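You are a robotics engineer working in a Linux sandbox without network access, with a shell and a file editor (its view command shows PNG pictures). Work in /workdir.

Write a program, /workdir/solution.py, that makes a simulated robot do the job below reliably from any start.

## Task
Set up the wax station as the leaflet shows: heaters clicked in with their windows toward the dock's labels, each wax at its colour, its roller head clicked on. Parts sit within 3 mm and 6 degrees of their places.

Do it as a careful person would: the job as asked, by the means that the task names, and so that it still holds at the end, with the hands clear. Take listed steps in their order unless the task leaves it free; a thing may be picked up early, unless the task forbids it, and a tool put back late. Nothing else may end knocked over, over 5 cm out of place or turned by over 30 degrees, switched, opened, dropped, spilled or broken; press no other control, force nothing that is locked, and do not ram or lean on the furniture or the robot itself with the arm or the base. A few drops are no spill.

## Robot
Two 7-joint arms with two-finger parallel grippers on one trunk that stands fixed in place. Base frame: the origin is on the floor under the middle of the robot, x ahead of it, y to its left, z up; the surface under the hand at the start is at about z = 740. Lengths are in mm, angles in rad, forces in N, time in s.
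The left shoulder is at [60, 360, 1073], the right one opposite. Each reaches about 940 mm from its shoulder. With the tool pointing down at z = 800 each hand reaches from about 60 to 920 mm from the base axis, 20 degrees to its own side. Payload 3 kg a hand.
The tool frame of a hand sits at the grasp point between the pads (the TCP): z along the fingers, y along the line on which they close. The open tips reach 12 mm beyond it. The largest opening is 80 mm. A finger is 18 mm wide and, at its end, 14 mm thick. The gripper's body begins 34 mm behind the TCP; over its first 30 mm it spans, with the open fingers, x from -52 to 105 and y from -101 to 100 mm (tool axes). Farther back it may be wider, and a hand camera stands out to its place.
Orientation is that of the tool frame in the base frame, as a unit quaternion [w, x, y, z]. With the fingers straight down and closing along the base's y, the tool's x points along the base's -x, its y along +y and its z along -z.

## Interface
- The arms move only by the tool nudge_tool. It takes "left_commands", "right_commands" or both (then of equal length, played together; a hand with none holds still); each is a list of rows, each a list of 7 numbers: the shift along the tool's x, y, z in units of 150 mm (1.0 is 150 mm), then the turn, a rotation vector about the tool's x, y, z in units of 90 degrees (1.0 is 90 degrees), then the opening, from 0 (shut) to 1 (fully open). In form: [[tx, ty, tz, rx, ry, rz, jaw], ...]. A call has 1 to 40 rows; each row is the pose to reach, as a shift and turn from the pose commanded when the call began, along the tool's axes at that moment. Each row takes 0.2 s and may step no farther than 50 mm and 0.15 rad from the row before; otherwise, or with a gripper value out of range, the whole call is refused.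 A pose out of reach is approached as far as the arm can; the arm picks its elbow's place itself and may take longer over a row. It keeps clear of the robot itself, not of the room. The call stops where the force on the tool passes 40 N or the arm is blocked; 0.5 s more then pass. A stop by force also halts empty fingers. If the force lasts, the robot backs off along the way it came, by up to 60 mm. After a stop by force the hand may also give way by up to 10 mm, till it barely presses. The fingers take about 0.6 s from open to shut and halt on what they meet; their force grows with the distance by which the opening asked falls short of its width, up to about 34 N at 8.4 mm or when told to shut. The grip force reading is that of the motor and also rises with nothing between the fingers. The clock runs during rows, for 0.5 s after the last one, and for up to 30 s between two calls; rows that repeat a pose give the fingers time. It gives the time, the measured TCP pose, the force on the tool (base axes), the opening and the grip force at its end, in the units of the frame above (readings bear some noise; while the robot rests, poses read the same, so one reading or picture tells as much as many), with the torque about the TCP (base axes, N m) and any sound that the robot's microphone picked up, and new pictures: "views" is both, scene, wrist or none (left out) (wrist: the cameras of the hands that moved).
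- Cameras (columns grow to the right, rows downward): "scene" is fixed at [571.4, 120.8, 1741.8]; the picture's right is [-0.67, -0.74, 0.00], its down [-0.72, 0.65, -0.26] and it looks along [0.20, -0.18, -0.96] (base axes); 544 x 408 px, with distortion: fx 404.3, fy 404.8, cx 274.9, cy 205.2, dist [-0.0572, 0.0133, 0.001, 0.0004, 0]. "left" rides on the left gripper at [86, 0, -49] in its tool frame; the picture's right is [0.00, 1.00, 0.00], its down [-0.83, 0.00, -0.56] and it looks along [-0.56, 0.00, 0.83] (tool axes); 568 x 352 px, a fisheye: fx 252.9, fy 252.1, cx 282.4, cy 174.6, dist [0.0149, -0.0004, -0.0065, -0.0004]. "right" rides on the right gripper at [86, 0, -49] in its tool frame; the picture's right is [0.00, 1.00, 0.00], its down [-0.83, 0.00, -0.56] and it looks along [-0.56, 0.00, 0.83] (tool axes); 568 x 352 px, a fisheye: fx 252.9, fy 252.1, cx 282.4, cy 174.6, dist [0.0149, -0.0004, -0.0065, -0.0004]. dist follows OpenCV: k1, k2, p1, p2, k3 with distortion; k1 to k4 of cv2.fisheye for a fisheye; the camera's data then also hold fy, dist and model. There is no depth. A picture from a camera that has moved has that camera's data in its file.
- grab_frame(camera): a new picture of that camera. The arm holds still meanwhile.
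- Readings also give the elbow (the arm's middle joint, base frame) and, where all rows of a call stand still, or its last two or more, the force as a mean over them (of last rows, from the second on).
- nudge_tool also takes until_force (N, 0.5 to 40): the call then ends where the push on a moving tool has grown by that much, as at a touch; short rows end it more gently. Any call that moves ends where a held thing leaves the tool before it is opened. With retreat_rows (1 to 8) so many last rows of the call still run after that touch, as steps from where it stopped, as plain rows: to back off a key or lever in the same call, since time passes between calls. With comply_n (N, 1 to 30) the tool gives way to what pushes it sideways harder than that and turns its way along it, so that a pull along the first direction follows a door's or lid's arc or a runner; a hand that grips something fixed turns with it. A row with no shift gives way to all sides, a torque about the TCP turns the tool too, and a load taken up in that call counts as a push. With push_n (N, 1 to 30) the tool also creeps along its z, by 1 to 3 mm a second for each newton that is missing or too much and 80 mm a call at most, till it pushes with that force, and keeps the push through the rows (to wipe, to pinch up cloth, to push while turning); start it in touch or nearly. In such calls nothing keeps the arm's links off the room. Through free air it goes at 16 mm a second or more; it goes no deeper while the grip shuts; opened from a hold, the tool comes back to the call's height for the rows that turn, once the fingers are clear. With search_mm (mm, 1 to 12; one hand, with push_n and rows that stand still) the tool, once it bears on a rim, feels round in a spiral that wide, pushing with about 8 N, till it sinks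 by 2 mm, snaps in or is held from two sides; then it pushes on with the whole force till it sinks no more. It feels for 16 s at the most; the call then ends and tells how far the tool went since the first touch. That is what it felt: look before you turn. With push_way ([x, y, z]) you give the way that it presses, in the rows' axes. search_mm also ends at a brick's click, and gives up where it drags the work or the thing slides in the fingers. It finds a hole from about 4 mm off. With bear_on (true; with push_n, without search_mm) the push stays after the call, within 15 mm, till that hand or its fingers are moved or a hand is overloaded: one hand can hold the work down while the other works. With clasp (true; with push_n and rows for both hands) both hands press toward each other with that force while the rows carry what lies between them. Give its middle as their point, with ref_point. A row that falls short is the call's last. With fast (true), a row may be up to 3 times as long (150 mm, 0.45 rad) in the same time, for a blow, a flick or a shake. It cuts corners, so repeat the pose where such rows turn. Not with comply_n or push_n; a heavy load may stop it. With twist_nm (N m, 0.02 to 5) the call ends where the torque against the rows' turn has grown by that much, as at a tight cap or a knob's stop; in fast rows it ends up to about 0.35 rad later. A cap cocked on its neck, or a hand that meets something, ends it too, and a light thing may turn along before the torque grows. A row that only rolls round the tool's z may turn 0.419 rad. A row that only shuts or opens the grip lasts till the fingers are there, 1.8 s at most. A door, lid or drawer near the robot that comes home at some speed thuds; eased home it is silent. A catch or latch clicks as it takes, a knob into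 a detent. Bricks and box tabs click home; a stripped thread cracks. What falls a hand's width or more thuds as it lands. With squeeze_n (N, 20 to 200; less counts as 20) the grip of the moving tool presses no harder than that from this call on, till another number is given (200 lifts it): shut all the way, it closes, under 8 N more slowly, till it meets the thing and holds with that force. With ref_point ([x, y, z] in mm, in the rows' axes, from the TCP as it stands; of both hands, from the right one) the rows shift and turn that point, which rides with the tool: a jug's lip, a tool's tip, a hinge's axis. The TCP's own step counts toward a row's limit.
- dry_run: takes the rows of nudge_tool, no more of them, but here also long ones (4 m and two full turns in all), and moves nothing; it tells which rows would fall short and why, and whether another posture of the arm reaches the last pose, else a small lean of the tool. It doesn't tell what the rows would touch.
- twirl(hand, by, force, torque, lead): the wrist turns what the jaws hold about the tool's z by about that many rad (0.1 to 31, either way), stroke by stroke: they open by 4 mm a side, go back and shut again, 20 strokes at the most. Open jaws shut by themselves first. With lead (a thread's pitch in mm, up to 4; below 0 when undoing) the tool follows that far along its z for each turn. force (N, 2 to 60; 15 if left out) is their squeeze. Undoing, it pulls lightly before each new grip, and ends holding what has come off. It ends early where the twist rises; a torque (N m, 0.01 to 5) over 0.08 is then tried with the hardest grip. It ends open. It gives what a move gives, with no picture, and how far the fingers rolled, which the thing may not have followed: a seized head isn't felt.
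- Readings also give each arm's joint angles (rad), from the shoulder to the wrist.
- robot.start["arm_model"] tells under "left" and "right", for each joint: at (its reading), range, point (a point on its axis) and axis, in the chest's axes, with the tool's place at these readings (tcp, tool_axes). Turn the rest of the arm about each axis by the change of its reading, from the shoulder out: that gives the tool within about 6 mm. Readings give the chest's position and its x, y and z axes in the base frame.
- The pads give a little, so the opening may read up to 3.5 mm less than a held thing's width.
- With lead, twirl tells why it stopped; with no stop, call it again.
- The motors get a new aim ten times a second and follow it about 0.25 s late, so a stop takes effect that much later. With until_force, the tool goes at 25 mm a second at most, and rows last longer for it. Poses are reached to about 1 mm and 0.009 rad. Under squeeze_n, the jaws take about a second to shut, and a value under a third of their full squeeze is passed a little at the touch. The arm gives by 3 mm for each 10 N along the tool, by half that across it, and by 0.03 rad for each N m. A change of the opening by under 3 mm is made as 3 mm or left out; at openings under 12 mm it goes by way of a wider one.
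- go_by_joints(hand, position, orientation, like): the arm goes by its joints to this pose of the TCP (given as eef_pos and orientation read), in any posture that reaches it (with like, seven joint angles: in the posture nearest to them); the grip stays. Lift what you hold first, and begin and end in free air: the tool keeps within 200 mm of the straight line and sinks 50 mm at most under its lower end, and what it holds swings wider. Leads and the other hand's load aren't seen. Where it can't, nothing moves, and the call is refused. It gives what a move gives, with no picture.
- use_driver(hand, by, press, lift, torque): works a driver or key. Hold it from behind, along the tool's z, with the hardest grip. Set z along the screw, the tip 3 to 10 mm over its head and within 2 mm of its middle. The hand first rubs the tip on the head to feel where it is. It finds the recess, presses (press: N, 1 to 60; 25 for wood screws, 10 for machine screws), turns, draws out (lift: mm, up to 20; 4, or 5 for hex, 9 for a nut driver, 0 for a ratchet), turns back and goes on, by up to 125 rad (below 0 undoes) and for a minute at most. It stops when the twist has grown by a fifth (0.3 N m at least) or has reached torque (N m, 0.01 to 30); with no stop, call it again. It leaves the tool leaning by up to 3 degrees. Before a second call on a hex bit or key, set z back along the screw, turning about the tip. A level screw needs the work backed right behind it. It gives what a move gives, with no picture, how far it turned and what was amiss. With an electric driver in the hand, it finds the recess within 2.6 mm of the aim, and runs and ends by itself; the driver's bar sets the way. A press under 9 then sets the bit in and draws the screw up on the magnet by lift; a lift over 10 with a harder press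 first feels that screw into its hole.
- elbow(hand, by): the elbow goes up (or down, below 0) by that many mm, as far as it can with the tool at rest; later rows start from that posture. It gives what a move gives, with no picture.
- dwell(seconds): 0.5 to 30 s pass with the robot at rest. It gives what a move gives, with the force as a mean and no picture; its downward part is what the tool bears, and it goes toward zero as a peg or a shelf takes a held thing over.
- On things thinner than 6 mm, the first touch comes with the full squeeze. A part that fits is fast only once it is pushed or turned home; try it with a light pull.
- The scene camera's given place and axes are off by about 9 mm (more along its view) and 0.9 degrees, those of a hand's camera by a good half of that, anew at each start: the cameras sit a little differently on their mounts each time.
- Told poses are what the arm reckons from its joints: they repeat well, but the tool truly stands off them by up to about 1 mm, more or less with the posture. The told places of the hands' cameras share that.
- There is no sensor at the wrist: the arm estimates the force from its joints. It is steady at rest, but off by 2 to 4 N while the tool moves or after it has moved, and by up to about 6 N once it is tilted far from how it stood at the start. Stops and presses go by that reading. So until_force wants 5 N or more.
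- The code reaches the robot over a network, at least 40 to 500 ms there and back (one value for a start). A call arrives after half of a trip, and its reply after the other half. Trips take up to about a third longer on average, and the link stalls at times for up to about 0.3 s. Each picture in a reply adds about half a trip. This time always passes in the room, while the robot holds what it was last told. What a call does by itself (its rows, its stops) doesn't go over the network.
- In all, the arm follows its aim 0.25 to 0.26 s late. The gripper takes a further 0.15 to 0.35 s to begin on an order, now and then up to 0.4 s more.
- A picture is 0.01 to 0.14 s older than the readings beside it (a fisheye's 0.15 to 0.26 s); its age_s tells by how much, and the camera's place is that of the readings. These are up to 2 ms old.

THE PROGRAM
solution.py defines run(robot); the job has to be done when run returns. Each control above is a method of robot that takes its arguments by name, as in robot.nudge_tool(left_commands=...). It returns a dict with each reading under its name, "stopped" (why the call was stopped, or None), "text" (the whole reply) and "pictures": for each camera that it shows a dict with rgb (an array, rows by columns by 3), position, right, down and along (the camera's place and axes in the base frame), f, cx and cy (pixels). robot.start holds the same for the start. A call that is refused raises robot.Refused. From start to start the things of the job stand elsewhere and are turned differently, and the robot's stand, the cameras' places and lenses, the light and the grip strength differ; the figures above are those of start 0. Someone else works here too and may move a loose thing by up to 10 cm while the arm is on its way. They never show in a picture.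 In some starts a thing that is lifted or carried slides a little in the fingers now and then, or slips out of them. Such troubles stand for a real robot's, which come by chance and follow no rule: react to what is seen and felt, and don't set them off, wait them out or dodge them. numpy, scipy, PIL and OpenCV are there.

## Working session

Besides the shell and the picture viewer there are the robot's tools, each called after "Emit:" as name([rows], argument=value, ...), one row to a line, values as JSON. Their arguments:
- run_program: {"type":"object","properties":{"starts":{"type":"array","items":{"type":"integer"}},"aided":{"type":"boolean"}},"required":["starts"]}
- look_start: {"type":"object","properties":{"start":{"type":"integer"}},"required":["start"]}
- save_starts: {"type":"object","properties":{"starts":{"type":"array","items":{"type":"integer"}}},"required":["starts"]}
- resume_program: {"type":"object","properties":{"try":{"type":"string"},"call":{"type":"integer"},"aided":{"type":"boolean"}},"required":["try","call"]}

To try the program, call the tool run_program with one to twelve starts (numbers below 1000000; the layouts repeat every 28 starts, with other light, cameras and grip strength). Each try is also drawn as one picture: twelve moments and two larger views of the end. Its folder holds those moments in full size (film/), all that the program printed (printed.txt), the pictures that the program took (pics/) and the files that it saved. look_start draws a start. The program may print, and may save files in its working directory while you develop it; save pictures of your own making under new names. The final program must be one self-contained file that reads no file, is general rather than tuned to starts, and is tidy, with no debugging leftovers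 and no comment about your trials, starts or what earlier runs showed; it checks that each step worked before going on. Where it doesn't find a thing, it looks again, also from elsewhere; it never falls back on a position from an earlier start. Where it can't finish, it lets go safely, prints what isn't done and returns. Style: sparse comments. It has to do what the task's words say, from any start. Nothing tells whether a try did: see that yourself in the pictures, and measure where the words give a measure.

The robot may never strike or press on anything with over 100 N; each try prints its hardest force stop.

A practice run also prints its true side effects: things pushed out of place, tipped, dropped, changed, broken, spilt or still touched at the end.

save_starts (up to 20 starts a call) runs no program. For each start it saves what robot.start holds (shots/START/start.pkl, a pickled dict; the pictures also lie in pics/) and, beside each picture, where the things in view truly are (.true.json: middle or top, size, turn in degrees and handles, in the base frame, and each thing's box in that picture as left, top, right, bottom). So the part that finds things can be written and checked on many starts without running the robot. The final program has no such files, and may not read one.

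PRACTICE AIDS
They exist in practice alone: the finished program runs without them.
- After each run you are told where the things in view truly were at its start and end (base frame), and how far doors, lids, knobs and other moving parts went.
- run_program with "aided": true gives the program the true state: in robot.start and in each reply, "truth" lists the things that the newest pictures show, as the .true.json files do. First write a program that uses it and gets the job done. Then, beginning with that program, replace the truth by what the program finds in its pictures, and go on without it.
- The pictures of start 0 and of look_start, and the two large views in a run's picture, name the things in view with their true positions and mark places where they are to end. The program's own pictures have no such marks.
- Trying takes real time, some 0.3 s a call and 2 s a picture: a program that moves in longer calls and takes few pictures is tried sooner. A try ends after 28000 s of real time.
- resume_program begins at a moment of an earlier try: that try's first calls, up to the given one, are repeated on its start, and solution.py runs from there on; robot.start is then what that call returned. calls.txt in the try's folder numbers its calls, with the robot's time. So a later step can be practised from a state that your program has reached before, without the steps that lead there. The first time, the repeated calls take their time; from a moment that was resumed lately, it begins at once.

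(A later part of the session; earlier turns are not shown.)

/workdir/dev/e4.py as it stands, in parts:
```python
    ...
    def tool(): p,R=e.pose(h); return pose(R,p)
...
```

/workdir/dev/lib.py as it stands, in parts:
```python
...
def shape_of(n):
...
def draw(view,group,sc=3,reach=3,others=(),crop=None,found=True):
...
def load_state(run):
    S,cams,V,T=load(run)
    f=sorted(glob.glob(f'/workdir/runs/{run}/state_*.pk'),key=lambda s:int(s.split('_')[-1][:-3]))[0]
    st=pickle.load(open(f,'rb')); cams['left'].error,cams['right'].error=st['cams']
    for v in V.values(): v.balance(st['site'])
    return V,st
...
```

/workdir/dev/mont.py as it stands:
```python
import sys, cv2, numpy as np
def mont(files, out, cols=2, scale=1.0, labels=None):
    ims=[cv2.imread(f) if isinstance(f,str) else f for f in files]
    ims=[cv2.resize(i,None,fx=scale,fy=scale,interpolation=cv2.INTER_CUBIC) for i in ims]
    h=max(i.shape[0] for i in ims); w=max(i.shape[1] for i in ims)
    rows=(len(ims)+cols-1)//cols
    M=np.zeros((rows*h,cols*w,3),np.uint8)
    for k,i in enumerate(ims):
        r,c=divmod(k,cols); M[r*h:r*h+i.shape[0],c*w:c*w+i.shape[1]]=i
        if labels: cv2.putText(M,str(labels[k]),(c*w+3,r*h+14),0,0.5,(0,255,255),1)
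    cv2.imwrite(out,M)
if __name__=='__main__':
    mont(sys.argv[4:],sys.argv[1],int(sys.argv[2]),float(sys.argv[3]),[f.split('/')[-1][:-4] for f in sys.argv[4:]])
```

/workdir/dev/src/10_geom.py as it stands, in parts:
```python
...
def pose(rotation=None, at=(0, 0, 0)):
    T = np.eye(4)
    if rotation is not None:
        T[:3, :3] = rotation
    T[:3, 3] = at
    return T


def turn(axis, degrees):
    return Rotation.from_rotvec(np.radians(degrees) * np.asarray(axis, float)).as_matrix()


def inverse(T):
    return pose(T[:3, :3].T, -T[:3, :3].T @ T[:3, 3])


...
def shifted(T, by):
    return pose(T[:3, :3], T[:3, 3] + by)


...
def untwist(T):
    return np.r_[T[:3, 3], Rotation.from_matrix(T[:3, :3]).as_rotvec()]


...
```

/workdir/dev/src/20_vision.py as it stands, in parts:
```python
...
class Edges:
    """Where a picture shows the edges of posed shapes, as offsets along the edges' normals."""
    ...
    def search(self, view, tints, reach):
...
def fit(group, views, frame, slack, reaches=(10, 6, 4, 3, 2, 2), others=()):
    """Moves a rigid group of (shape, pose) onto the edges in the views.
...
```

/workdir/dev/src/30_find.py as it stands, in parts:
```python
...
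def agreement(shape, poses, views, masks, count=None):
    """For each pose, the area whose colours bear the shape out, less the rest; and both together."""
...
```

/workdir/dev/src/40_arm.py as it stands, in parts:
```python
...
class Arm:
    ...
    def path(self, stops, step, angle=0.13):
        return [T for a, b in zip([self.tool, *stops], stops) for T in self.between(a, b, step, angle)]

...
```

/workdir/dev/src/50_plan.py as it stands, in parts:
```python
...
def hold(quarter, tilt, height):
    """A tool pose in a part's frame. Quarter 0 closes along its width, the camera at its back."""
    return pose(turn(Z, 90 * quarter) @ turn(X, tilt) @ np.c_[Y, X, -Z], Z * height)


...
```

```bash
cd /workdir; cat dev/src/60_job.py
```

```text
# ---------------------------------------------------------------- the job

# Looks for the left hand, in the dock's frame: x, y, z, tilt, spin. The right hand mirrors them.
SURVEY = [(-200, -215, 250, 0, 0), (-40, -130, 205, 0, 0), (-120, -60, 195, 10, -60),
          (-100, -50, 195, 15, -110), (-50, -20, 160, 40, -180), (-60, -190, 270, 34, -180),
          (-250, -190, 270, 34, -180), (-400, -190, 270, 34, -180)]
TALLEST = 116.0
FINGER_DROP = 15.0  # how far a tilted hand's fingertips reach below its grasp point

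# For each kind: what it sits in and how high; how far above its seat it enters, and how far it is
# lowered in the grip; how far before the seat both show well; the opening for pressing on its top.
Seating = collections.namedtuple("Seating", "after base height entry lowest look_from snaps press_opening")
SEATING = {"heater": Seating(None, None, 18.0, 18.0, 8, 45, True, 42),
           "wax": Seating("heater", "heater", 8.0, 92.0, 8, 65, False, 13),
           "head": Seating("wax", "wax", 107.6, 8.4, -8, 40, True, 0),
           "cover": Seating("head", "heater", 100.0, 43.6, -8, 45, False, 20),
           "bottle": Seating(None, None, 18.0, 18.0, -8, 65, False, 0)}
NUDGES = [(0, 0), (0, 0), (0, 1.4), (0, -1.4), (1.3, 0), (-1.3, 0), (0, 2.8), (0, -2.8)]
STEPS = [*((HEATER, colour) for colour in ("green", "yellow", "pink")),
         *((shapes[colour], colour) for shapes in (WAX, HEAD) for colour in WAXES),
         *((COVER, colour) for colour in WAXES), (BOTTLE, "blue")]


class Job:
    def __init__(self, robot):
        self.arms = [Arm(robot, "left"), Arm(robot, "right")]
        self.scene = None
        self.stacks = {colour: {} for colour in SLOT_X}
        self.failed, self.dock_lost = [], False

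    # -------------------------------------------------- getting about

    def park(self, arm):
        if arm.off(arm.rest)[0] > 30:
            arm.go(at_height(arm.tool, max(arm.tool[2, 3], 990)), arm.rest, within=30)
        if arm.is_wound_up():
            arm.unwind()

    def use(self, arm):
        for other in self.arms:
            if other is not arm or arm.is_wound_up() and not arm.load:
                self.park(other)

    def route(self, arm, start, goal, part=None, held=None):
        """Up from the start and over everything nearby, to above the goal."""
        corners = np.vstack([box_corners(*box) for box in hand_boxes(OPEN)]
                            + ([apply(held, part.shape.corners)] if part else []))
        path = [start] + arm.between(start, goal, 30)
        hangs = max(-(corners @ T[2, :3]).min() for T in path)
        track = np.array([T[:2, 3] for T in path])
        tops = [apply(T, shape.corners)[:, 2].max() for shape, T in self.scene.things(part)
                if np.linalg.norm(track - T[:2, 3], axis=1).min() < 220]
        level = max(max([self.scene.site[2, 3] + TALLEST, *tops]) + 15 + hangs, goal[2, 3])
        return [at_height(start, max(level, start[2, 3])), at_height(goal, level)]

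    def travel(self, arm, goal):
        self.use(arm)
        arm.go(*self.route(arm, arm.tool, goal, arm.load, arm.held), step=25 if arm.load else 40, within=6)

    def look(self, arm):
        view = arm.look()
        view.balance(self.scene.site)
        return view

    def look_from(self, arm, x, y, z, tilt=34, spin=None):
        dock = self.scene.dock
        axes = attitude(heading(dock[:3, 1]), tilt, 180 if spin is None else spin)
        self.travel(arm, pose(axes, apply(dock, (x, y, z))))
        return self.look(arm)

    # -------------------------------------------------- finding things

    def find_dock(self):
        for x, y in ((660, 60), (660, -60), (600, 260), (600, -260), (760, 0)):
            arm = self.arms[y < 0]
            self.use(arm)
            arm.go(pose(DOWN, (x, y, 1010)), within=10)
            dock = rough_dock([arm.look()])
            if dock is not None:
                return pose(turn(Z, heading(dock[:3, 0])), dock[:3, 3])
        raise Setback("the dock wasn't found")

    def survey(self):
        if restore(self): return  #DBG
        for arm in self.arms[::-1]:
            self.park(arm)
        self.scene = Scene(self.find_dock())
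        views = [self.look_from(arm, x * arm.side, y, z, tilt, spin * arm.side)
                 for arm in self.arms for x, y, z, tilt, spin in SURVEY]
        dock, used = calibrate(views, self.scene.dock, 10)
        log('dock',dock[:3,3],heading(dock[:3,0]),len(used),[untwist(a.camera.error) for a in self.arms])  #DBG
        self.scene = Scene(dock)
        dock, used = calibrate(views, self.feel_height(self.arms[1]), 0.02)
        log('dock',dock[:3,3],heading(dock[:3,0]),len(used),[untwist(a.camera.error) for a in self.arms])  #DBG
        self.scene = Scene(dock)
        for view in views:
            view.balance(self.scene.site)
        self.find_in(views, self.scene.parts)

    def feel_height(self, arm):
        """Touches the dock's top. Gives the dock's pose with the height that was felt."""
        dock = self.scene.dock
        tool = dock @ pose(at=(80, -25, DOCK_TOP + FINGER_DROP)) @ hold(0, 40, 0)
        arm.jaw = 20
        arm.go(at_height(arm.tool, tool[2, 3] + 180), shifted(tool, Z * 180))
        arm.lower(shifted(tool, Z * 10), step=25)
        arm.lower(shifted(tool, -Z * 20))
        arm.push(5)
        error = arm.tool[2, 3] - tool[2, 3]
        arm.rise(180)
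        return shifted(dock, Z * error) if abs(error) < 8 else dock

    def find_in(self, views, parts):
        for part in parts:
            T, sureness = self.scene.search(part.shape, views, self.scene.things())
            log('search',part.name,'%.2f'%sureness,compare(part.shape,T))  #DBG
            if sureness > 0.3:
                part.pose, part.found = T, True
                if part.shape is HEATER:
                    part.window = window_evidence(T, views, self.scene.things(part))

    def look_around(self, point):
        x, y, _ = apply(inverse(self.scene.dock), point)
        x, y = np.clip(x, -380, 420), np.clip(y - 70, -260, -90)
        arm = self.arms[int(x > 0)]
        return [self.look_from(arm, x + dx, y + dy, z) for dx, dy, z in
                ((-80, 0, 250), (80, 0, 250), (0, 50, 220), (0, -50, 220))]

    def look_everywhere(self):
        return [self.look_from(self.arms[int(x > 0)], x, y, 270) for x, y in
                ((-350, -200), (-200, -110), (-60, -210), (60, -110), (220, -210), (400, -150))]

    def find_dock_again(self):
        views = self.look_around(self.scene.dock[:3, 3])
        dock = rough_dock(views)
        if dock is None:
            raise Setback("the dock wasn't found")
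        self.scene.move_dock(dock @ inverse(self.scene.dock))
        group = [(DOCK, self.scene.dock)] + [(p.shape, p.pose) for p in self.scene.known() if p.seated]
        self.scene.move_dock(fit(group, views, self.scene.dock, (8, 8, 0.1, 0.02, 0.02, 2))[0])
        log('NOTE dock again',self.scene.dock[:3,3],heading(self.scene.dock[:3,0]))  #DBG
        self.dock_lost = False

    def find_missing(self):
        if self.dock_lost:
            self.find_dock_again()

        def missing():
            return [p for p in self.scene.parts if not p.found and p.shape is not TRAY and p.searches < 3]

        while missing():
            part = missing()[0]
            near = part.pose is not None and part.searches != 1
            self.find_in(self.look_around(part.pose[:3, 3]) if near else self.look_everywhere(), missing())
            part.searches = 0 if part.found else part.searches + 1

    def notice_changes(self, view, part, held=None):
        """Marks the loose things that this view doesn't show where they were. Tells if there are any."""
        changed = False
        for other in self.scene.known(part):
            if not other.seated and other.shape is not TRAY:
                rest = [(DOCK, self.scene.dock), (part.shape, part.pose if held is None else view.tool @ held)]
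                rest += [(p.shape, p.pose) for p in self.scene.known(part) if p is not other]
                score, area = agreement(other.shape, other.pose[None], [view], free_masks([view], rest))
                if area[0] > 0.1 and score[0] < 0.3*area[0]: log('      doubt',other.name,'%.2f %.2f'%(score[0]/area[0],area[0]))  #DBG
                if area[0] > 0.1 and score[0] < -0.3 * area[0]:
                    other.found, changed = False, True
        return changed

    def check_window(self, heater):
        """Looks at a heater's wide faces till it is plain which of them has the window."""
        for side, arm in itertools.product((-1, 1), self.arms):
            if abs(heater.window) > 0.6 or not is_upright(heater.pose):
                break
            toward = -side * heater.pose[:3, 1]
            tool = pose(attitude(heading(toward), 0, heading(toward)), apply(heater.pose, (0, 40 * side, 170)))
            if np.isfinite(awkwardness(arm, tool[None])[0]):
                self.travel(arm, tool)
                heater.window += window_evidence(heater.pose, [self.look(arm)], self.scene.things(heater))
        if heater.window < 0:
            heater.pose, heater.window = heater.pose @ pose(turn(Z, 180)), -heater.window

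    # -------------------------------------------------- taking and putting down

    def pick(self, part, move):
        """Grips the part and lifts it gently."""
        arm, shape = move.arm, part.shape
        width = width_in(shape, move.grasp)
        part.pose, arm.jaw = move.start, min(width + 12, OPEN)
        above = apply(part.pose, shape.corners)[:, 2].max() + FINGER_DROP + 12
        self.travel(arm, at_height(part.pose @ move.grasp, above + 35))
        for approach in (arm.sink, arm.go):
            view = self.look(arm)
            T, sureness = self.scene.refine(shape, part.pose, [view], self.scene.things(part))
            log('  before grip',part.name,'%.2f'%sureness,'moved',T[:3,3]-part.pose[:3,3],compare(shape,T))  #DBG
            part.found = sureness > 0.3
            if self.notice_changes(view, part) or not part.found:
                raise Setback("things aren't where they were")
            part.pose, tool = T, T @ move.grasp
            approach(at_height(tool, above), within=1.5)
        arm.lower(tool)
        if arm.off(tool)[0] < 4:
            arm.set_jaw(0, squeeze_n=20 if shape is COVER else 200)
        if abs(arm.opening + 1 - width) > 4:
            part.found = False
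            raise Setback(f"the {part.name} wasn't gripped")
        arm.load, arm.held = part, inverse(move.grasp)
        arm.go(shifted(arm.tool, Z * 50), step=8)

    def check_hold(self, view, arm, margin=0.15):
        """Finds how the held part sits in the fingers. A slide has to fit better by the margin."""
        shape, T = arm.load.shape, view.tool @ arm.held
        motion, support, _ = fit([(shape, T)], [view], view.tool, (1.5, 0.4, 1.5, 0.3, 0.05, 0.3), (4, 3, 2, 2))
        found = [(support + margin, motion @ T)]
        for slide, swing in ((0, 0), (5, 0), (0, 10), (0, -10), (10, 0), (0, 20), (0, -20)):
            T = shifted(view.tool @ pose(turn(Y, swing)) @ arm.held, -Z * slide)
            motion, support, _ = fit([(shape, T)], [view], view.tool, (4, 0.4, 4, 0.5, 6, 0.5),
                                     (12, 8, 5, 3, 2, 2))
            found.append((support, motion @ T))
        support, T = max(found, key=lambda f: f[0])
        log('  in hand',arm.load.name,'SLID'*int(support>found[0][0]),np.array([f[0] for f in found]).round(2)*100,'change',fmt(inverse(view.tool@arm.held)@T),compare(shape,T))  #DBG
        if support > 0.4:
            arm.held = inverse(view.tool) @ T

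    def put_down(self, arm, place):
        part, hover = arm.load, shifted(place, Z * 15)
        self.travel(arm, arm.carrying(hover))
        arm.sink(arm.carrying(hover))
        self.check_hold(self.look(arm), arm)
        arm.go(arm.carrying(hover), within=1.5)
        arm.lower(arm.carrying(shifted(place, -Z * 8)), 6)
        if arm.off(arm.carrying(place))[0] > 7:
            raise Setback(f"there is no room to put the {part.name} down")
        arm.let_go(12)
        part.pose = place
        arm.rise(30)

    # -------------------------------------------------- seating

    def seat_of(self, kind, colour):
        base = SEATING[kind].base
        under = self.stacks[colour][base].pose if base else self.scene.dock @ pose(at=(SLOT_X[colour], 5, 0))
        return shifted(under, Z * SEATING[kind].height)

    def check_seat(self, view, arm, colour):
        """Follows the dock, which slides easily, and what stands in it."""
        stack = list(self.stacks[colour].values())
        group = [(p.shape, p.pose) for p in stack] or [(DOCK, self.scene.dock)]
        others = [(p.shape, p.pose) for p in self.scene.known() if p.seated and p not in stack]
        seat = self.seat_of(arm.load.shape.kind, colour)
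        motion, support, _ = fit(group, [view], seat, (3, 3, 0.1, 0.02, 0.02, 1), (8, 5, 3, 2, 2),
                                 others + [(arm.load.shape, view.tool @ arm.held)])
        log('  seat seen %.2f'%support,fmt(inverse(seat)@motion@seat))  #DBG
        if support < 0.3:
            self.dock_lost = True
            raise Setback("the seat isn't where it was")
        self.scene.move_dock(motion)

    def enter(self, arm, colour, spun):
        """Brings the held part into the mouth of its seat."""
        kind = arm.load.shape.kind
        how = SEATING[kind]

        def over(height, nudge=(0, 0)):
            return arm.carrying(self.seat_of(kind, colour) @ pose(at=(*nudge, height)) @ spun)

        def left():
            return arm.tool[2, 3] - over(0)[2, 3]

        self.travel(arm, over(how.entry + 25, (0, -how.look_from)))
        for attempt, nudge in enumerate(NUDGES):
            if nudge == (0, 0):
                arm.sink(over(how.entry + 8, (0, 12 * attempt - how.look_from)))
                view = self.look(arm)
                self.check_hold(view, arm, 0.05 if attempt else 0.15)
                self.check_seat(view, arm, colour)
                arm.go(over(how.entry + 8), step=20)
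            arm.go(over(how.entry + 4, nudge), within=0.8)
            arm.lower(over(how.lowest, nudge))
            log('  lowered: left %.1f'%left(),truth_of(arm,arm.load.shape,arm.tool@arm.held))  #DBG
            if kind == "head" and left() < how.entry + 4:  # a head binds almost at once
                arm.push(18, 29, 3)
            if kind == "head" and arm.clicked or left() < how.entry - 3.2:
                return
            arm.go(at_height(arm.tool, over(how.entry + 8)[2, 3]))
        raise Setback(f"the {arm.load.name} didn't go in")

    def insert(self, arm, colour, spun):
        """Takes the held part as far into its seat as the grip allows. Gives the way that is left."""
        kind = arm.load.shape.kind
        self.enter(arm, colour, spun)

        def left():
            return (arm.tool @ arm.held - self.seat_of(kind, colour))[2, 3]

        if kind == "heater":  # the fingers have no room to open between two heaters
            arm.go(shifted(arm.tool, Z * (13.5 - left())))
        elif kind == "wax":
            arm.move(shifted(arm.tool, Z * (SEATING[kind].lowest - left())), step=6, comply_n=3, until_force=33)
            arm.push(3)
        elif kind != "head" and left() > 2:
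            arm.push(18, 3)
        log('  released: left %.1f'%left(),arm.clicked,truth_of(arm,arm.load.shape,arm.tool@arm.held))  #DBG
        return left()

    def press(self, arm, part):
        """Presses on the part's top with the fingertips. Gives how far it stands above its seat."""
        home = pose(arm.tool[:3, :3], apply(part.pose, Z * (part.shape.high[2] + FINGER_DROP)))
        arm.go(at_height(home, max(arm.tool[2, 3], home[2, 3] + 20)))
        arm.set_jaw(SEATING[part.shape.kind].press_opening)
        arm.lower(shifted(home, -Z * 8))
        arm.push(18, 29, 3)
        left = arm.tool[2, 3] - home[2, 3]
        log('  pressed: left %.1f'%left,arm.clicked,truth_of(arm,part.shape,part.pose))  #DBG
        arm.rise(30)
        return left

    def shows_in_seat(self, part, views, highest=0.0):
        """Tells whether the views show the part in its seat, or at most so far above it."""
        others = [(p.shape, p.pose) for p in self.scene.known(part)]
        for height in np.arange(0, highest + 4, 8):
            T = shifted(part.pose, Z * height)
            motion, support, _ = fit([(part.shape, T)], views, T, (1.5, 1.5, 4, 1, 1, 1), (5, 3, 2, 2), others)
            log('  in seat',part.name,height,'%.2f'%support,(motion@T-T)[:3,3])  #DBG
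            if support > 0.42 and np.linalg.norm((motion @ T - T)[:2, 3]) < 4:
                return True
        return False

    def seat(self, arm, colour, end):
        part, kind = arm.load, arm.load.shape.kind
        how = SEATING[kind]
        spun = inverse(self.seat_of(kind, colour)) @ end
        arm.clicked = False
        try:
            left = self.insert(arm, colour, spun)
            arm.let_go(5)
        except Slip:
            log('SETBACK',_sys.exc_info()[1],'at',part.pose[:3,3])  #DBG
            if np.linalg.norm(part.pose[:2, 3] - self.seat_of(kind, colour)[:2, 3]) > 10:
                raise
            left = how.entry
        part.pose = self.seat_of(kind, colour) @ spun
        for rise in (50 if kind == "wax" else 35, 30):
            arm.rise(rise)
            part.found = self.shows_in_seat(part, [self.look(arm)], left)
            if part.found:
                break
        else:
            raise Setback(f"the {part.name} isn't in its seat")
        part.seated, self.stacks[colour][kind] = True, part
        for presses in range(4):
            part.home = arm.clicked if how.snaps else left < 2
            if part.home or presses == 3:
                break
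            left = self.press(arm, part)

    # -------------------------------------------------- the steps

    def reachable(self, part, move):
        arm, held = move.arm, inverse(move.grasp)
        self.use(arm)
        start, end = move.start @ move.grasp, move.end @ move.grasp
        entry = shifted(end, Z * (SEATING[part.shape.kind].entry + 8 if move.seats else 15))
        return arm.reaches([*self.route(arm, arm.tool, start), start,
                            *self.route(arm, start, entry, part, held), end])

    def options(self, parts, seat):
        """Moves that bring one of the parts closer to the seat, the best first."""
        planners = [(part, Planner(self.scene, self.arms, part)) for part in parts]
        for tier in (Planner.direct, Planner.by_spot):
            moves = [(move, part) for part, planner in planners for move in tier(planner, seat)[:6]]
            yield from sorted(moves, key=lambda option: option[0].cost)
        for part in parts:
            loose = [p for p in self.scene.known(part) if not p.seated and p.shape is not TRAY]
            for other in sorted(loose, key=lambda p: np.linalg.norm(p.pose[:3, 3] - part.pose[:3, 3]))[:4]:
                planner = Planner(self.scene, self.arms, part, other)
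                if planner.direct(seat) or planner.by_spot(seat):
                    for move in Planner(self.scene, self.arms, other).aside(part.pose[:3, 3])[:4]:
                        yield move, other

    def choose(self, shape, colour):
        """The best move that an arm can make and that hasn't failed before, with its part."""
        parts = [p for p in self.scene.known() if p.shape is shape and not p.seated]
        for part in parts if shape is HEATER else []:
            self.check_window(part)
        for move, part in self.options(parts, self.seat_of(shape.kind, colour)):
            log('plan',part.name,describe(move))  #DBG
            if not any(same_move(move, failed) for failed in self.failed) and self.reachable(part, move):
                return move, part
        self.failed.clear()
        raise Setback(f"no way was found to bring a {shape.kind} to its seat")

    def advance(self, shape, colour):
        """Makes one move toward seating a part."""
        checkpoint(self)  #DBG
        self.find_missing()
        move, part = self.choose(shape, colour)
        try:
            self.pick(part, move)
            if move.seats:
                self.seat(move.arm, colour, move.end)
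            else:
                self.put_down(move.arm, move.end)
        except Setback:
            log('SETBACK',_sys.exc_info()[1])  #DBG
            if part.found and not self.dock_lost:
                self.failed.append(move)
            self.free_hand(move.arm, move.start)

    def free_hand(self, arm, origin):
        """Puts a held part back where it came from, or else down where the hand is."""
        if arm.load:
            with contextlib.suppress(Setback):
                return self.put_down(arm, origin)
            log('SETBACK in putting back')  #DBG
        self.lay_down(arm)

    def lay_down(self, arm):
        if arm.load:
            arm.lower(at_height(arm.tool, self.scene.site[2, 3]), 6)
            arm.load.pose, arm.load.found = arm.tool @ arm.held, False
        arm.let_go(12 if arm.jaw == 0 else 0)
        arm.rise(40)

    def install(self, shape, colour):
        after, stack, stuck = SEATING[shape.kind].after, self.stacks[colour], 0
        for _ in range(12):
            if shape.kind in stack or after and after not in stack or stuck == 3:
                break
            try:
                self.advance(shape, colour)
            except Setback:
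                log('SETBACK outside a move',_sys.exc_info()[1])  #DBG
                stuck += 1
                for part in self.scene.parts:
                    if part.shape is shape and not part.seated:
                        part.found, part.searches = False, 0

    def inspect(self):
        """Looks the station over and strikes off what has come away. Tells whether all was there."""
        intact = True
        for colour, stack in self.stacks.items():
            if stack:
                top, arm = list(stack.values())[-1], self.arms[int(SLOT_X[colour] > 0)]
                if not any(self.shows_in_seat(top, [self.look_from(arm, SLOT_X[colour] + dx, -60, 240)])
                           for dx in (0, 30, -30)):
                    del stack[top.shape.kind]
                    intact = top.found = top.seated = False
                    log('NOTE missing at inspection',top.name)  #DBG
        return intact

    def work(self):
        self.survey()
        for _ in range(2):
            for shape, colour in STEPS:
                log('=====',shape.kind,colour)  #DBG
                if shape.kind == STOP_AT: checkpoint(self); return  #DBG
                self.install(shape, colour)
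            if self.inspect():
                break

    def withdraw(self):
        for arm in self.arms:
            try:
                if arm.load:
                    self.lay_down(arm)
                self.park(arm)
            except Setback as setback:
                print(f"Trouble in withdrawing: {setback}.")

    def report(self):
        for shape, colour in STEPS:
            part = self.stacks[colour].get(shape.kind)
            if part is None or not part.home:
                state = "isn't pressed home" if part else "isn't in place"
                print(f"Not done: the {shape.kind} at the {colour} label {state}.")


def run(robot):
    robot = spy(robot)  #DBG
    job = Job(robot)
    try:
        job.work()
    except Setback as setback:
        print(f"Stopped: {setback}.")
    job.withdraw()
    job.report()
```

```bash
cd /workdir; ls dev; cat dev/build.sh dev/lib.py dev/debug.py dev/sub.py dev/t_hand.py dev/t_plan.py dev/lg dev/st
```

```text
ba.py
build.sh
ck
col.py
collect.py
debug.py
e1.py
e2.py
e3.py
e4.py
explib.py
lg
lib.py
m2.py
m3.py
m4.py
m5.py
meas.py
mont.py
src
st
sub.py
t_find.py
t_hand.py
t_plan.py
x1.py
x2.py
#!/bin/bash
# build.sh [final | extra python lines / files / runs/X/state_N.pk ...]
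cd /workdir
if [ "$1" = final ]; then cat dev/src/*.py | grep -v '#DBG' > solution.py; else cat dev/src/*.py dev/debug.py > solution.py
for a in "$@"; do case "$a" in *.pk) n=${a##*_}; echo "RESUME=(${n%.pk},'$(base64 -w0 $a)')";; *.py) cat "$a";; *) echo "$a";; esac >> solution.py; done; fi
python3 -m py_compile solution.py && wc -l solution.py
import glob, pickle, json, sys, time
for _f in sorted(glob.glob('/workdir/dev/src/*.py')): exec(compile(open(_f).read(),_f,'exec'))
exec(open('/workdir/dev/debug.py').read())
def log(*a,level=0): print(*a)
np.set_printoptions(precision=2,suppress=True,linewidth=200)
sys.path.insert(0,'/workdir/dev')
from mont import mont
def shape_of(n):
    if 'dock' in n: return DOCK
    if 'heater' in n: return HEATER
    if 'cover' in n: return COVER
    if 'bottle' in n: return BOTTLE
    if 'tray' in n: return TRAY
    for c,w in WAXES.items():
        if w+' wax' in n: return WAX[c]
        if c+' roller' in n: return HEAD[c]
def load(run):
    import os
    if os.path.exists(f'/workdir/runs/{run}/shots.pkl'): S=pickle.load(open(f'/workdir/runs/{run}/shots.pkl','rb'))
    else:
        S=[]; f=open(f'/workdir/runs/{run}/shots.pk','rb')
        while f.peek(1): S.append(pickle.load(f))
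    cams={'left':Camera(),'right':Camera()}
    V={i:View(s['pic'],cams[s['cam']],s['read'][s['cam']+'_opening']) for i,s in enumerate(S) if s['cam']!='scene'}
    T={}
    for s in S:
        for t in s['truth'] or []: T[(t['name'],tuple(t['centre']))]=t
    return S,cams,V,list(T.values())
def true_pose(t):
    sh=shape_of(t['name']); R=turn(Z,t['yaw'])
    return pose(R,np.array(t['centre'])-Z*t['size'][2]/2)
def draw(view,group,sc=3,reach=3,others=(),crop=None,found=True):
    im=cv2.resize(view.rgb[...,::-1].astype(np.uint8),None,fx=sc,fy=sc,interpolation=cv2.INTER_CUBIC)
    m=cv2.resize(view.mask,None,fx=sc,fy=sc,interpolation=cv2.INTER_NEAREST)
    cv2.drawContours(im,cv2.findContours(m,cv2.RETR_LIST,cv2.CHAIN_APPROX_NONE)[0],-1,(255,255,0),1)
    e=Edges(view,group,reach,others)
    for p,w,o,f in zip(e.pixels,e.way,e.offset,e.firmness()):
        a=(p+0.5)*sc-0.5; b=(p+w*o+0.5)*sc-0.5
        if found and f>0.1: cv2.line(im,tuple((a*16).astype(int)),tuple((b*16).astype(int)),(0,255,255),1,cv2.LINE_AA,4)
        cv2.circle(im,tuple((a*16).astype(int)),12,(0,0,255),-1,cv2.LINE_AA,4)
    if crop and len(e.pixels):
        c=(e.pixels.min(0)+e.pixels.max(0))/2*sc; x0=int(np.clip(c[0]-crop[0]/2,0,im.shape[1]-crop[0])); y0=int(np.clip(c[1]-crop[1]/2,0,im.shape[0]-crop[1]))
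        im=im[y0:y0+crop[1],x0:x0+crop[0]]
    return im
def load_state(run):
    S,cams,V,T=load(run)
    f=sorted(glob.glob(f'/workdir/runs/{run}/state_*.pk'),key=lambda s:int(s.split('_')[-1][:-3]))[0]
    st=pickle.load(open(f,'rb')); cams['left'].error,cams['right'].error=st['cams']
    for v in V.values(): v.balance(st['site'])
    return V,st
def cmap(v):
    pal=np.array([(0,255,0),(180,105,255),(0,0,255),(0,220,255),(255,80,0),(200,0,140),(155,155,155),(100,100,100),(120,120,60),(0,0,0)],np.float32)
    return np.clip(v.colours@pal,0,255).astype(np.uint8)*(v.mask[...,None]>0)


import pickle, atexit, sys as _sys
np.set_printoptions(precision=1, suppress=True, linewidth=220)
DBG = dict(truth={}, shots=[], robot=None, fine=[], last=[])
def log(*a, level=0):
    line = ' '.join(str(x) for x in a)
    open('fine.txt', 'a').write(line + '\n')
    if level == 0 and line.startswith(('SETBACK', 'NOTE')): print(line[:200])
def fmt(T):
    v = untwist(T); return '%s %s' % (v[:3], np.degrees(v[3:]))
def _match(shape, name):
    k = {'dock': 'dock', 'heater': 'roll-on', 'cover': 'cover', 'bottle': 'bottle', 'tray': 'tray'}.get(shape.kind)
    if shape.kind == 'wax': k = WAXES[shape.colour] + ' wax'
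    if shape.kind == 'head': k = shape.colour + ' roller'
    return k in name
def compare(shape, T):
    if T is None: return 'none'
    m = apply(T, shape.middle); L = [t for t in DBG['last'] + list(DBG['truth'].values()) if _match(shape, t['name'])]
    tilt = np.degrees(np.arccos(np.clip(T[2, 2], -1, 1)))
    s = 'at %s yaw %.0f tilt %.0f' % (m, heading(T[:3, 0]), tilt)
    if not L: return s
    t = min(L, key=lambda t: np.linalg.norm(m - t['centre']))
    return s + ' | true-me %s yaw %.0f tilt %s' % (t['centre'] - m, t['yaw'], t['tilt'])
def truth_of(arm, shape, T):
    if not DBG['truth']: return ''
    DBG['robot'].grab_frame(camera=arm.name)
    return compare(shape, T)
def describe(m):
    f = lambda T: 'az%4.0f t%3.0f%s L%.0f' % (heading(T[:3, 2]), np.degrees(np.arccos(-T[2, 2])), '^' if T[2, 0] > 0 else 'v', np.linalg.norm(wrists(m.arm, T[None])[0] - m.arm.shoulder))
    return '%s c%.1f %s -> %s h%.0f %s' % (m.arm.name, m.cost, f(m.start @ m.grasp), f(m.end @ m.grasp), m.grasp[2, 3], 'SEAT' if m.seats else 'to %s' % m.end[:3, 3])
class spy:
    def __init__(s, robot):
        s.r = robot; DBG['robot'] = s; s.open = {h: robot.start[h + '_opening'] for h in ('left', 'right')}; s.n = 0
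    def __getattr__(s, n): return getattr(s.r, n)
    def nudge_tool(s, **k):
        r = s.r.nudge_tool(**k); s.n += 1
        for h in s.open: s.open[h] = r[h + '_opening']
        return r
    def go_by_joints(s, **k):
        s.n += 1; return s.r.go_by_joints(**k)
    def dry_run(s, **k):
        s.n += 1; r = s.r.dry_run(**k)
        if 'every row is in reach' not in r: log('    dry run:', r['text'][:300])
        return r
    def grab_frame(s, camera):
        r = s.r.grab_frame(camera=camera); s.n += 1
        DBG['last'] = r.get('truth') or []
        for t in DBG['last']: DBG['truth'][(t['name'], tuple(t['centre']))] = t
        log('    [shot %d call %d]' % (len(DBG['shots']), s.n), level=1)
        DBG['shots'].append(0)
        with open('shots.pk', 'ab') as f:
            pickle.dump(dict(cam=camera, pic=r['pictures'][camera], truth=r.get('truth'), read={camera + '_opening': s.open[camera]}), f)
        return r
def checkpoint(job):
    sc = job.scene; P = sc.parts
    st = dict(site=sc.site, dock=sc.dock, parts=[{k: v for k, v in p.__dict__.items() if k != 'shape'} for p in P],
              stacks={c: {k: P.index(p) for k, p in s.items()} for c, s in job.stacks.items()},
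              cams=[a.camera.error for a in job.arms], jaws=[a.jaw for a in job.arms], tools=[a.tool for a in job.arms])
    DBG['robot'].dwell(seconds=0.5); DBG['robot'].n += 1
    pickle.dump(st, open('state_%d.pk' % DBG['robot'].n, 'wb')); log('  CHECKPOINT', DBG['robot'].n, level=1)
def restore(job):
    if DBG['robot'].start['clock'] < 1: return False
    import base64
    st = pickle.loads(base64.b64decode(RESUME[1])); DBG['robot'].n = RESUME[0]
    print('restored', [a.tool[:3, 3] - T[:3, 3] for a, T in zip(job.arms, st['tools'])])
    job.scene = sc = Scene(st['site']); sc.dock = st['dock']
    for p, d in zip(sc.parts, st['parts']): p.__dict__.update(d)
    job.stacks = {c: {k: sc.parts[i] for k, i in s.items()} for c, s in st['stacks'].items()}
    for a, e, j in zip(job.arms, st['cams'], st['jaws']): a.camera.error, a.jaw = e, j
    return True
STOP_AT = None
def sub(f,a,b,n=1):
    s=open(f).read(); assert s.count(a)>=1,(f,a); open(f,'w').write(s.replace(a,b) if n==0 else s.replace(a,b,n))
G='/workdir/dev/src/10_geom.py'; V='/workdir/dev/src/20_vision.py'; F='/workdir/dev/src/30_find.py'; J='/workdir/dev/src/60_job.py'; P='/workdir/dev/src/50_plan.py'; A='/workdir/dev/src/40_arm.py'; D='/workdir/dev/debug.py'
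exec(open('/workdir/dev/lib.py').read())
import re,os
for r in sys.argv[1:]:
    r=os.path.basename(r); V,st=load_state(r)
    L=open(f'/workdir/runs/{r}/fine.txt').read().split('\n'); plan=None
    for i,l in enumerate(L):
        if l.startswith('plan'): plan=l
        if l.startswith('  in hand') and 'SEAT' in plan and L[i+1].startswith('  seat seen'):
            v=V[int(re.search(r'shot (\d+)',L[i-1]).group(1))]
            name=plan[5:].split(' left')[0].split(' right')[0]; sh=shape_of(name)
            tilt,h=map(float,re.search(r'-> az *-?\d+ t *(\d+).* h(\d+)',plan).groups()); h=17.5 if h==18 else h
            T=v.tool@inverse(hold(0,tilt,h)); o=[]
            for slack,reaches in (((1.5,0.4,1.5,0.3,0.05,0.3),(4,3,2,2)),((4,0.4,4,0.5,6,0.5),(3,2,2)),((4,0.4,4,0.5,6,0.5),(12,8,5,3,2,2))):
                m,s,_=fit([(sh,T)],[v],v.tool,slack,reaches); u=untwist(inverse(T)@m@T)
                o.append('%.2f %5.1f %5.1f %5.1f %4.1f'%(s,*u[:3],np.degrees(u[3])))
            low=[x for x in L[i:i+14] if 'lowered' in x][0].split()[2]
            print(r[-3:],'%-6s'%sh.kind,' | '.join(o),'left',low)
exec(open('/workdir/dev/lib.py').read())
class FakeArm(Arm):
    def __init__(s,n):
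        s.name=n; s.side=1 if n=='left' else -1; s.shoulder=np.array([60.,360*s.side,1073])
arms=[FakeArm('left'),FakeArm('right')]
def layout(n):
    T={}
    for f in glob.glob(f'/workdir/shots/{n}/pics/*.true.json'):
        for t in json.load(open(f))['things']: T[(t['name'],tuple(t['centre']))]=t
    return list(T.values())
def tp(t):
    sh=shape_of(t['name'])
    if t['tilt']<10: return true_pose(t)
    wide=t['foot_top_z'][1]-t['foot_top_z'][0]<40
    R=turn(Z,t['yaw'])@turn(X,-90) if wide else turn(Z,t['yaw']+180)@turn(Y,90)
    return pose(R,np.array(t['centre'])-R@sh.middle)
def scene_of(n):
    L=layout(n); sc=Scene(true_pose([t for t in L if 'dock' in t['name']][0]))
    for t in L:
        sh=shape_of(t['name'])
        for p in sc.parts:
            if p.shape is sh and not p.found: p.pose=tp(t); p.found=True; break
    return sc
def descr(m):
    a=m.start@m.grasp; b=m.end@m.grasp
    f=lambda T:'az%4.0f t%3.0f%s L%.0f'%(heading(T[:3,2]),np.degrees(np.arccos(-T[2,2])),'^' if T[2,0]>0 else 'v',np.linalg.norm(wrists(m.arm,T[None])[0]-m.arm.shoulder))
    return '%s c%.1f %s -> %s h%.0f'%(m.arm.name[0],m.cost,f(a),f(b),m.grasp[2,3])
if __name__=='__main__':
  for n in map(int,sys.argv[1:]):
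    sc=scene_of(n); d=sc.dock; print('== layout',n,d[:2,3])
    st=lambda c,z:d@pose(at=(SLOT_X[c],5,z))
    jobs=[(HEATER,st(c,18)) for c in ('green','yellow','pink')]+[(WAX[c],st(c,24)) for c in WAXES]+[(HEAD[c],st(c,131.6)) for c in WAXES]+[(COVER,st(c,118)) for c in WAXES]+[(BOTTLE,st('blue',18))]
    for sh,seat in jobs:
        t0=time.time()
        for hop in range(3):
            cand=[p for p in sc.parts if p.shape is sh and p.found and not p.seated]
            if not cand: break
            opts=[(m,p) for p in cand for m in Planner(sc,arms,p).direct(seat)[:1]] or [(m,p) for p in cand for m in Planner(sc,arms,p).by_spot(seat)[:1]]
            if not opts: print('   NO PLAN',cand[0].name,cand[0].pose[:3,3]); break
            m,p=min(opts,key=lambda o:o[0].cost)
            if (not m.seats and not (sh.kind=='wax' and is_upright(p.pose))) or m.cost>7: print('  ',p.name,descr(m),'' if m.seats else 'via %s'%apply(inverse(d),m.end[:3,3])[:2],'%.1fs'%(time.time()-t0))
            p.pose=m.end
            if m.seats: p.seated=True; break
#!/bin/bash
grep -v '\[shot' /workdir/runs/$1*/fine.txt | sed "s/'push_way': \[[^]]*\]//; s/stopped in row \([0-9]*\) ([a-z]* hand): /STOP\1 /; s/the force on the tool changed by as much.*/force/; s/; the commanded pose.*//; s/\[ */[/g; s/  */ /g; s/^ \([lr] \)/    \1/" | cut -c1-${2:-190}
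#!/bin/bash
# st RUN "step" [width]: the log of one step, without joint angles
/workdir/dev/lg $1 400 | sed 's/ q \[[^]]*\]//' | awk -v s="===== $2" 'index($0,s)==1{f=1;print;next} /^=====/{if(f)exit} f' | cut -c1-${3:-150}
```

```bash
cd /workdir; grep -h -c "in hand" runs/02[01]*/fine.txt | tr '\n' ' '; echo; for r in runs/021*; do grep "SLID" $r/fine.txt | sed "s|^|${r##*start} |" | sed 's/  */ /g' | cut -c1-170; done
```

```text
15 18 15 8 17 9 25 13 12 13 16 12 
312 in hand rose wax SLID [89. 81. 80. 35. 13. 75. 30. 96.] change [ -0.1 -36.9 6.6] [-19.8 -0. -0.3] at [777.9 48.7 936.6] yaw -90 tilt 20
312 in hand green roller head SLID [83. 90. 90. 90. 89. 51. 61. 89.] change [ 0. -1.2 -3.2] [2. 0. 0.1] at [817.7 -23.8 909.7] yaw -91 tilt 2
315 in hand rose wax SLID [92. 80. 76. 51. 96. 75. 48. 94.] change [ -0.1 -17.9 0.6] [-9.4 0.1 0.1] at [787.1 50.4 931.1] yaw -90 tilt 9
315 in hand rose wax SLID [93. 80. 75. 50. 95. 74. 46. 93.] change [ 0.1 -18.1 0.4] [-9.4 -0. 0.2] at [787.4 49.1 932.4] yaw -89 tilt 9
315 in hand aloe wax SLID [93. 98. 98. 97. 40. 98. 52. 54.] change [-0.1 -6. 0.2] [-3.1 -0. -0.2] at [ 638.2 -218.3 820.3] yaw 90 tilt 3
315 in hand cover SLID [77. 69. 68. 58. 68. 66. 58. 79.] change [ -0.1 -16. -3.6] [-17.3 0.1 0.1] at [805.1 124.3 936.2] yaw -90 tilt 17
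319 in hand rose wax SLID [74. 74. 74. 42. 37. 74. 32. 71.] change [-0. 1.6 -4.2] [ 0.5 -0.1 -0.2] at [789.1 -16.2 928.6] yaw -89 tilt 0
319 in hand aloe wax SLID [75. 78. 78. 48. 40. 79. 33. 83.] change [ -0.1 -35.8 -3. ] [-17.7 0. 0.1] at [769.1 -91.3 927.6] yaw -89 tilt 18
332 in hand heater SLID [81. 82. 82. 82. 82. 81. 52. 67.] change [-0.3 -0.8 -0.1] [-0.4 0.2 -0.1] at [827.5 88. 842.6] yaw -92 tilt 1
332 in hand honey wax SLID [76. 72. 72. 35. 29. 71. 27. 78.] change [ 0.2 -36.1 1. ] [-18.4 -0. 0.2] at [778.7 87.4 931. ] yaw -91 tilt 18
334 in hand rose wax SLID [46. 46. 84. 31. 54. 84. 25. 54.] change [ -0. 0.6 -15.6] [0.4 0. 0.1] at [792. 47.2 916.3] yaw -91 tilt 0
334 in hand aloe wax SLID [57. 55. 81. 30. 11. 82. 16. 52.] change [ 0.1 0.6 -14. ] [0.5 0. 0.1] at [792.1 -28.2 917.6] yaw -90 tilt 0
```

```bash
cd /workdir; cat > dev/t_hand.py <<'EOF'
exec(open('/workdir/dev/lib.py').read())
import re,os
def samples(r):
    r=os.path.basename(r); V,st=load_state(r)
    L=open(f'/workdir/runs/{r}/fine.txt').read().split('\n'); plan=None
    for i,l in enumerate(L):
        if l.startswith('plan'): plan=l; first=True
        if l.startswith('  in hand') and 'SEAT' in plan and L[i+1].startswith('  seat seen') and first:
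            first=False
            k=int(re.search(r'shot (\d+)',L[i-1]).group(1)); v=V[k]
            name=plan[5:].split(' left')[0].split(' right')[0]; sh=shape_of(name)
            tilt,h=map(float,re.search(r'-> az *-?\d+ t *(\d+).* h(\d+)',plan).groups()); h=17.5 if h==18 else h
            low=[x for x in L[i:i+14] if 'lowered' in x]
            yield k,v,sh,inverse(hold(0,tilt,h)),(low[0].split()[2] if low else '-')
if __name__=='__main__':
  for r in sys.argv[1:]:
    for k,v,sh,held,low in samples(r):
        T0=v.tool@held; o=[]
        m,s,_=fit([(sh,T0)],[v],v.tool,(1.5,0.4,1.5,0.3,0.05,0.3),(4,3,2,2)); H=[(s,m@T0)]
        for slide,swing in ((0,0),(5,0),(10,0),(0,10),(0,-10),(0,20),(0,-20)):
            T=shifted(v.tool@pose(turn(Y,swing))@held,-Z*slide)
            m,s,_=fit([(sh,T)],[v],v.tool,(4,0.4,4,0.5,6,0.5),(12,8,5,3,2,2)); H.append((s,m@T))
        ev=[(s-0.3)*Edges(v,[(sh,T)],2).trust.sum() for s,T in H]
        sc,ar=agreement(sh,np.array([T for s,T in H]),[v],[v.mask])
        b=int(np.argmax(ev)); u=untwist(inverse(T0)@H[b][1])
        print(r[-3:],'%3d %-6s'%(k,sh.kind),' '.join('%3.0f'%(100*s) for s,T in H),'|',' '.join('%3.0f'%e for e in ev),'|',' '.join('%3.0f'%(100*e) for e in sc),'| %d %5.1f %5.1f %5.1f'%(b,u[1],u[2],np.degrees(u[3])),low)
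EOF
time python3 dev/t_hand.py runs/021_start{312,315,319,334}
```

```text
312  20 heater  89  90  90  90  63  90  33  90 | 127 129 129 129  71 129   8 129 |  15  16  16  16  -0  16 -16  16 | 5  -0.3  -1.7  -0.1 8.1
312  24 heater  75  70  74  75  67  69  28  75 | 117 105 114 116  97 101  -4 117 |  21  20  21  21  13  19 -12  21 | 0  -0.8  -0.1  -0.0 7.4
312  28 heater  66  71  71  71  71  70  33  70 |  95 107 107 106 108 106   8 104 |  15  11  11  11  11  12 -15  12 | 4   1.4   0.5   0.9 7.2
312  44 wax     74  81  80  75  35  13  30  96 |  52  59  58  57   7 -10   1  32 |  26  26  26  27   4  18   8  13 | 1   0.1  -1.4   0.4 50.4
312  48 wax     89  91  91  91  29  36  25  93 |  79  81  81  81  -1   8  -9  32 |  15  16  16  16  -6   6 -18  14 | 2   0.3  -1.7   0.2 84.6
312  52 head    83  81  82  45  82  81  82  49 |  73  71  72  24  71  71  71  31 |  47  46  46  38  46  46  47  33 | 0  -0.3   0.2  -0.0 -8.1
312 109 head    68  90  90  51  90  89  61  89 |  50  77  78  28  78  77  36  77 |  36  43  44  18  43  43  24  43 | 4  -1.2  -3.2   2.0 5.8
312 113 cover   93  94  85  84  52  30  53  64 |  45  45  59  58  26   0  31  21 |  33  32  40  40  40  26  40  27 | 2  -1.1  -4.5  -1.2 0.2
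312 117 bottle  79  82  82  81  30  57  21  10 |  39  42  41  40  -0  17 -12  -5 |   8   9  10  10  -2   3 -10  -2 | 1   0.3  -0.9   0.2 0.4
315  20 heater  86  87  87  87  64  86  46  86 | 146 151 151 151  91 147  43 147 |  12  10  10  10  -1  14  -7  14 | 3   0.5  -1.0   0.3 8.4
315  24 heater  78  85  85  85  61  85  38  85 | 127 145 145 145  82 145  21 145 |  12  10  10  10  -1  10 -12  10 | 7   0.9   0.5   0.5 7.0
315  28 heater  73  75  75  75  57  75  29  69 | 114 120 120 120  73 120  -2 101 |   5   2   2   2  -4   2  -9  13 | 5   2.4  -0.1   1.1 13.3
315  32 wax     81  88  89  89  40  95  45  94 |  82  93  94  93  19  65  30  62 |  18  19  19  19   3  13  10  14 | 2   0.4   0.1   0.5 87.5
315  36 wax     77  80  76  75  51  96  48  94 |  47  50  43  42  36  63  34  61 |  17  12  14  14   3  14   7  13 | 5 -17.9   0.6  -9.4 89.6
315  46 wax     78  80  75  74  50  95  46  93 |  48  50  42  41  33  61  29  60 |  16  15  14  14   3  14   7  13 | 5 -18.1   0.4  -9.4 89.6
315  56 wax     87  79  73  72  53  95  44  93 |  57  49  40  39  39  62  27  61 |  17  13  14  15   2  14   6  14 | 5 -18.2   0.0  -9.1 86.3
315  70 wax     73  83  85  84  36  86  33  87 |  66  84  83  82  11  53   6  54 |  11  11  13  13  -3  15   7  13 | 1   1.0  -0.1   0.8 88.0
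315  74 head    63  67  67  46  67  67  67  62 |  56  63  63  29  64  63  64  54 |  33  31  31  29  32  31  32   5 | 6   0.6   2.0  -1.1 7.0
315  78 head    76  76  77  42  77  76  56  59 |  77  78  78  20  78  78  38  50 |  48  48  48  37  48  48  36  18 | 4   0.1   1.1  -0.5 7.0
315  82 head    82  82  82  81  82  81  81  64 |  73  73  73  72  73  72  72  49 |  34  34  34  36  34  34  34  25 | 1  -0.6   0.6  -0.2 6.6
315  86 cover   62  69  68  66  58  68  58  79 |  38  45  44  41  37  44  38  54 |  39  36  38  39  38  36  38  38 | 7 -16.0  -3.6 -17.3 39.2
315  94 cover   70  73  73  61  64  60  66  60 |  46  49  49  37  42  34  47  33 |  42  41  41  41  40  37  38  36 | 1   0.8   0.9   0.6 1.2
315 101 cover   79  81  81  80  59  61  66  60 |  55  57  57  57  35  34  46  34 |  38  38  38  38  37  34  33  34 | 1   0.2   1.0   0.6 15.6
315 105 bottle  74  76  73  70  33  73  24  33 |  25  27  27  25   3  23  -7   2 |   6   5   5   5   5   3  -8  -4 | 1  -0.6  -1.7   0.3 -0.6
319  20 heater  69  74  74  74  53  74  44  58 |  97 109 109 108  57 109  36  67 |  17  16  16  16   1  16 -15  16 | 5   1.2  -1.6   0.5 7.8
319  24 heater  78  81  81  81  50  81  33  81 | 126 133 133 133  54 133  10 133 |  17  16  16  16  -0  16 -14  16 | 5   0.3  -1.1   0.4 7.9
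319  28 heater  84  89  89  89  64  89  34  84 | 143 156 156 156  89 156  11 139 |   6   5   5   5  -3   5 -14  13 | 5   0.2  -0.8   0.4 8.4
319  32 wax     89  95  95  90  43  71  47  94 |  55  62  62  54  21  37  30  57 |  14  15  15  16   1  14   8  12 | 1   0.3  -1.8   0.5 87.3
319  36 wax     59  74  74  74  42  37  32  71 |  43  64  65  65  19   6   4  36 |  24  25  26  26  10  16  16  14 | 3   1.6  -4.2   0.5 82.2
319  43 wax     60  78  78  79  48  40  33  83 |  45  73  73  73  31   9   5  46 |  12  14  14  15  -1   9   5  14 | 2   0.5  -2.8   1.2 53.7
319  47 head    71  73  73  46  73  73  50  58 |  70  71  71  27  71  71  18  46 |  36  34  35  29  34  34  28   9 | 4  -0.8   0.8  -0.8 6.7
319  51 head    71  72  72  71  72  71  48  72 |  63  65  64  64  65  64  24  65 |  45  44  44  44  45  44  33  44 | 4   0.4   0.8  -0.9 6.6
319  55 head    71  74  74  74  75  73  75  72 |  54  58  59  58  58  57  59  56 |  31  32  33  34  32  32  32  31 | 6   0.1  -1.0  -0.8 -7.4
319 116 cover   89  96  96  96  53  66  53  79 |  68  77  77  77  30  40  30  53 |  34  37  37  37  34  36  33  37 | 3   0.5   0.3   1.1 1.7
319 120 cover   86  86  86  86  56  69  59  72 |  66  66  66  66  33  42  39  45 |  36  37  37  37  35  36  34  37 | 1  -0.4   0.6   0.1 0.7
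319 124 bottle  56  60  60  57  18  35   9   4 |  18  21  21  20 -12   3 -25  -9 |   5   5   6   6  -3   2 -13  -5 | 2   0.7  -3.3   1.2 0.2
334  27 heater  81  86  86  86  68  86  51  51 | 136 151 151 151 103 151  58  55 |  13  11  11  11   1  11 -14   7 | 2   1.1  -0.5   0.4 8.6
334  31 heater  70  71  71  71  71  66  44  65 | 101 104 103 103 104  89  36  87 |  14  13  13  13  13  14 -15  14 | 1   0.8  -0.0  -0.1 8.5
334  35 heater  67  69  69  69  69  68  42  63 |  94  99  99  98  99  97  31  84 |   8   6   6   6   6   7 -12  15 | 1   2.0   0.0   0.7 7.7
334  42 wax     70  83  83  83  42  37  31  80 |  63  84  84  83  21   7   1  46 |  20  22  22  22   6  16  12  15 | 2   1.5   0.0   0.8 86.2
334  46 wax     31  46  84  84  31  54  25  54 |   2  26  82  82   1  25 -10  24 |   9  12  25  25  -5   5  -2   4 | 3   0.6 -15.6   0.4 87.4
334  50 wax     42  55  81  82  30  11  16  52 |  20  40  77  78  -0 -19 -28  21 |   6   7  16  16 -13   6  -3   7 | 3   0.6 -14.0   0.5 85.6
334 112 head    69  69  59  41  70  70  47  54 |  63  63  47  16  63  63  19  39 |  43  43  43  36  43  43  23  27 | 5  -0.7   1.6  -0.6 7.5
334 116 head    87  86  87  86  87  86  87  86 |  83  84  83  83  84  83  83  82 |  42  42  42  42  42  41  42  41 | 4   0.8   0.7  -0.1 7.1
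334 120 cover   89  89  90  90  60  72  62  68 |  66  66  67  67  37  45  43  40 |  38  38  39  39  36  35  33  37 | 3   0.1   1.4   0.2 1.6
334 124 cover   90  90  91  91  56  72  61  68 |  71  71  72  72  33  47  43  43 |  40  40  40  40  38  38  36  39 | 3  -0.3   1.3   0.2 1.1
334 128 bottle  73  75  75  63  36  68  27  32 |  26  29  28  23   6  21  -4   1 |   6   6   5   6   4   6  -8  -5 | 1  -0.7  -0.0  -0.3 13.4
real	0m49.526s
user	0m46.391s
sys	0m4.133s
```

```bash
cd /workdir; mkdir -p view; cat > /tmp/v1.py <<'EOF'
__name__='x'
exec(open('/workdir/dev/t_hand.py').read())
ims=[]
for k,v,sh,held,low in samples('021_start315'):
    if k in (36,86):
        T0=v.tool@held
        m,s,_=fit([(sh,T0)],[v],v.tool,(1.5,0.4,1.5,0.3,0.05,0.3),(4,3,2,2)); A=m@T0
        T=v.tool@pose(turn(Y,-10 if k==36 else -20))@held
        m,s,_=fit([(sh,T)],[v],v.tool,(4,0.4,4,0.5,6,0.5),(12,8,5,3,2,2)); B=m@T
        raw=cv2.resize(v.rgb[...,::-1].astype(np.uint8),None,fx=3,fy=3,interpolation=cv2.INTER_CUBIC)
        row=[raw,draw(v,[(sh,A)]),draw(v,[(sh,B)])]
        ims.append(np.hstack([im[330:830,600:1100] for im in row]))
cv2.imwrite('/workdir/view/a.png',np.vstack(ims))
EOF
python3 /tmp/v1.py
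```

```text
(no output)
```

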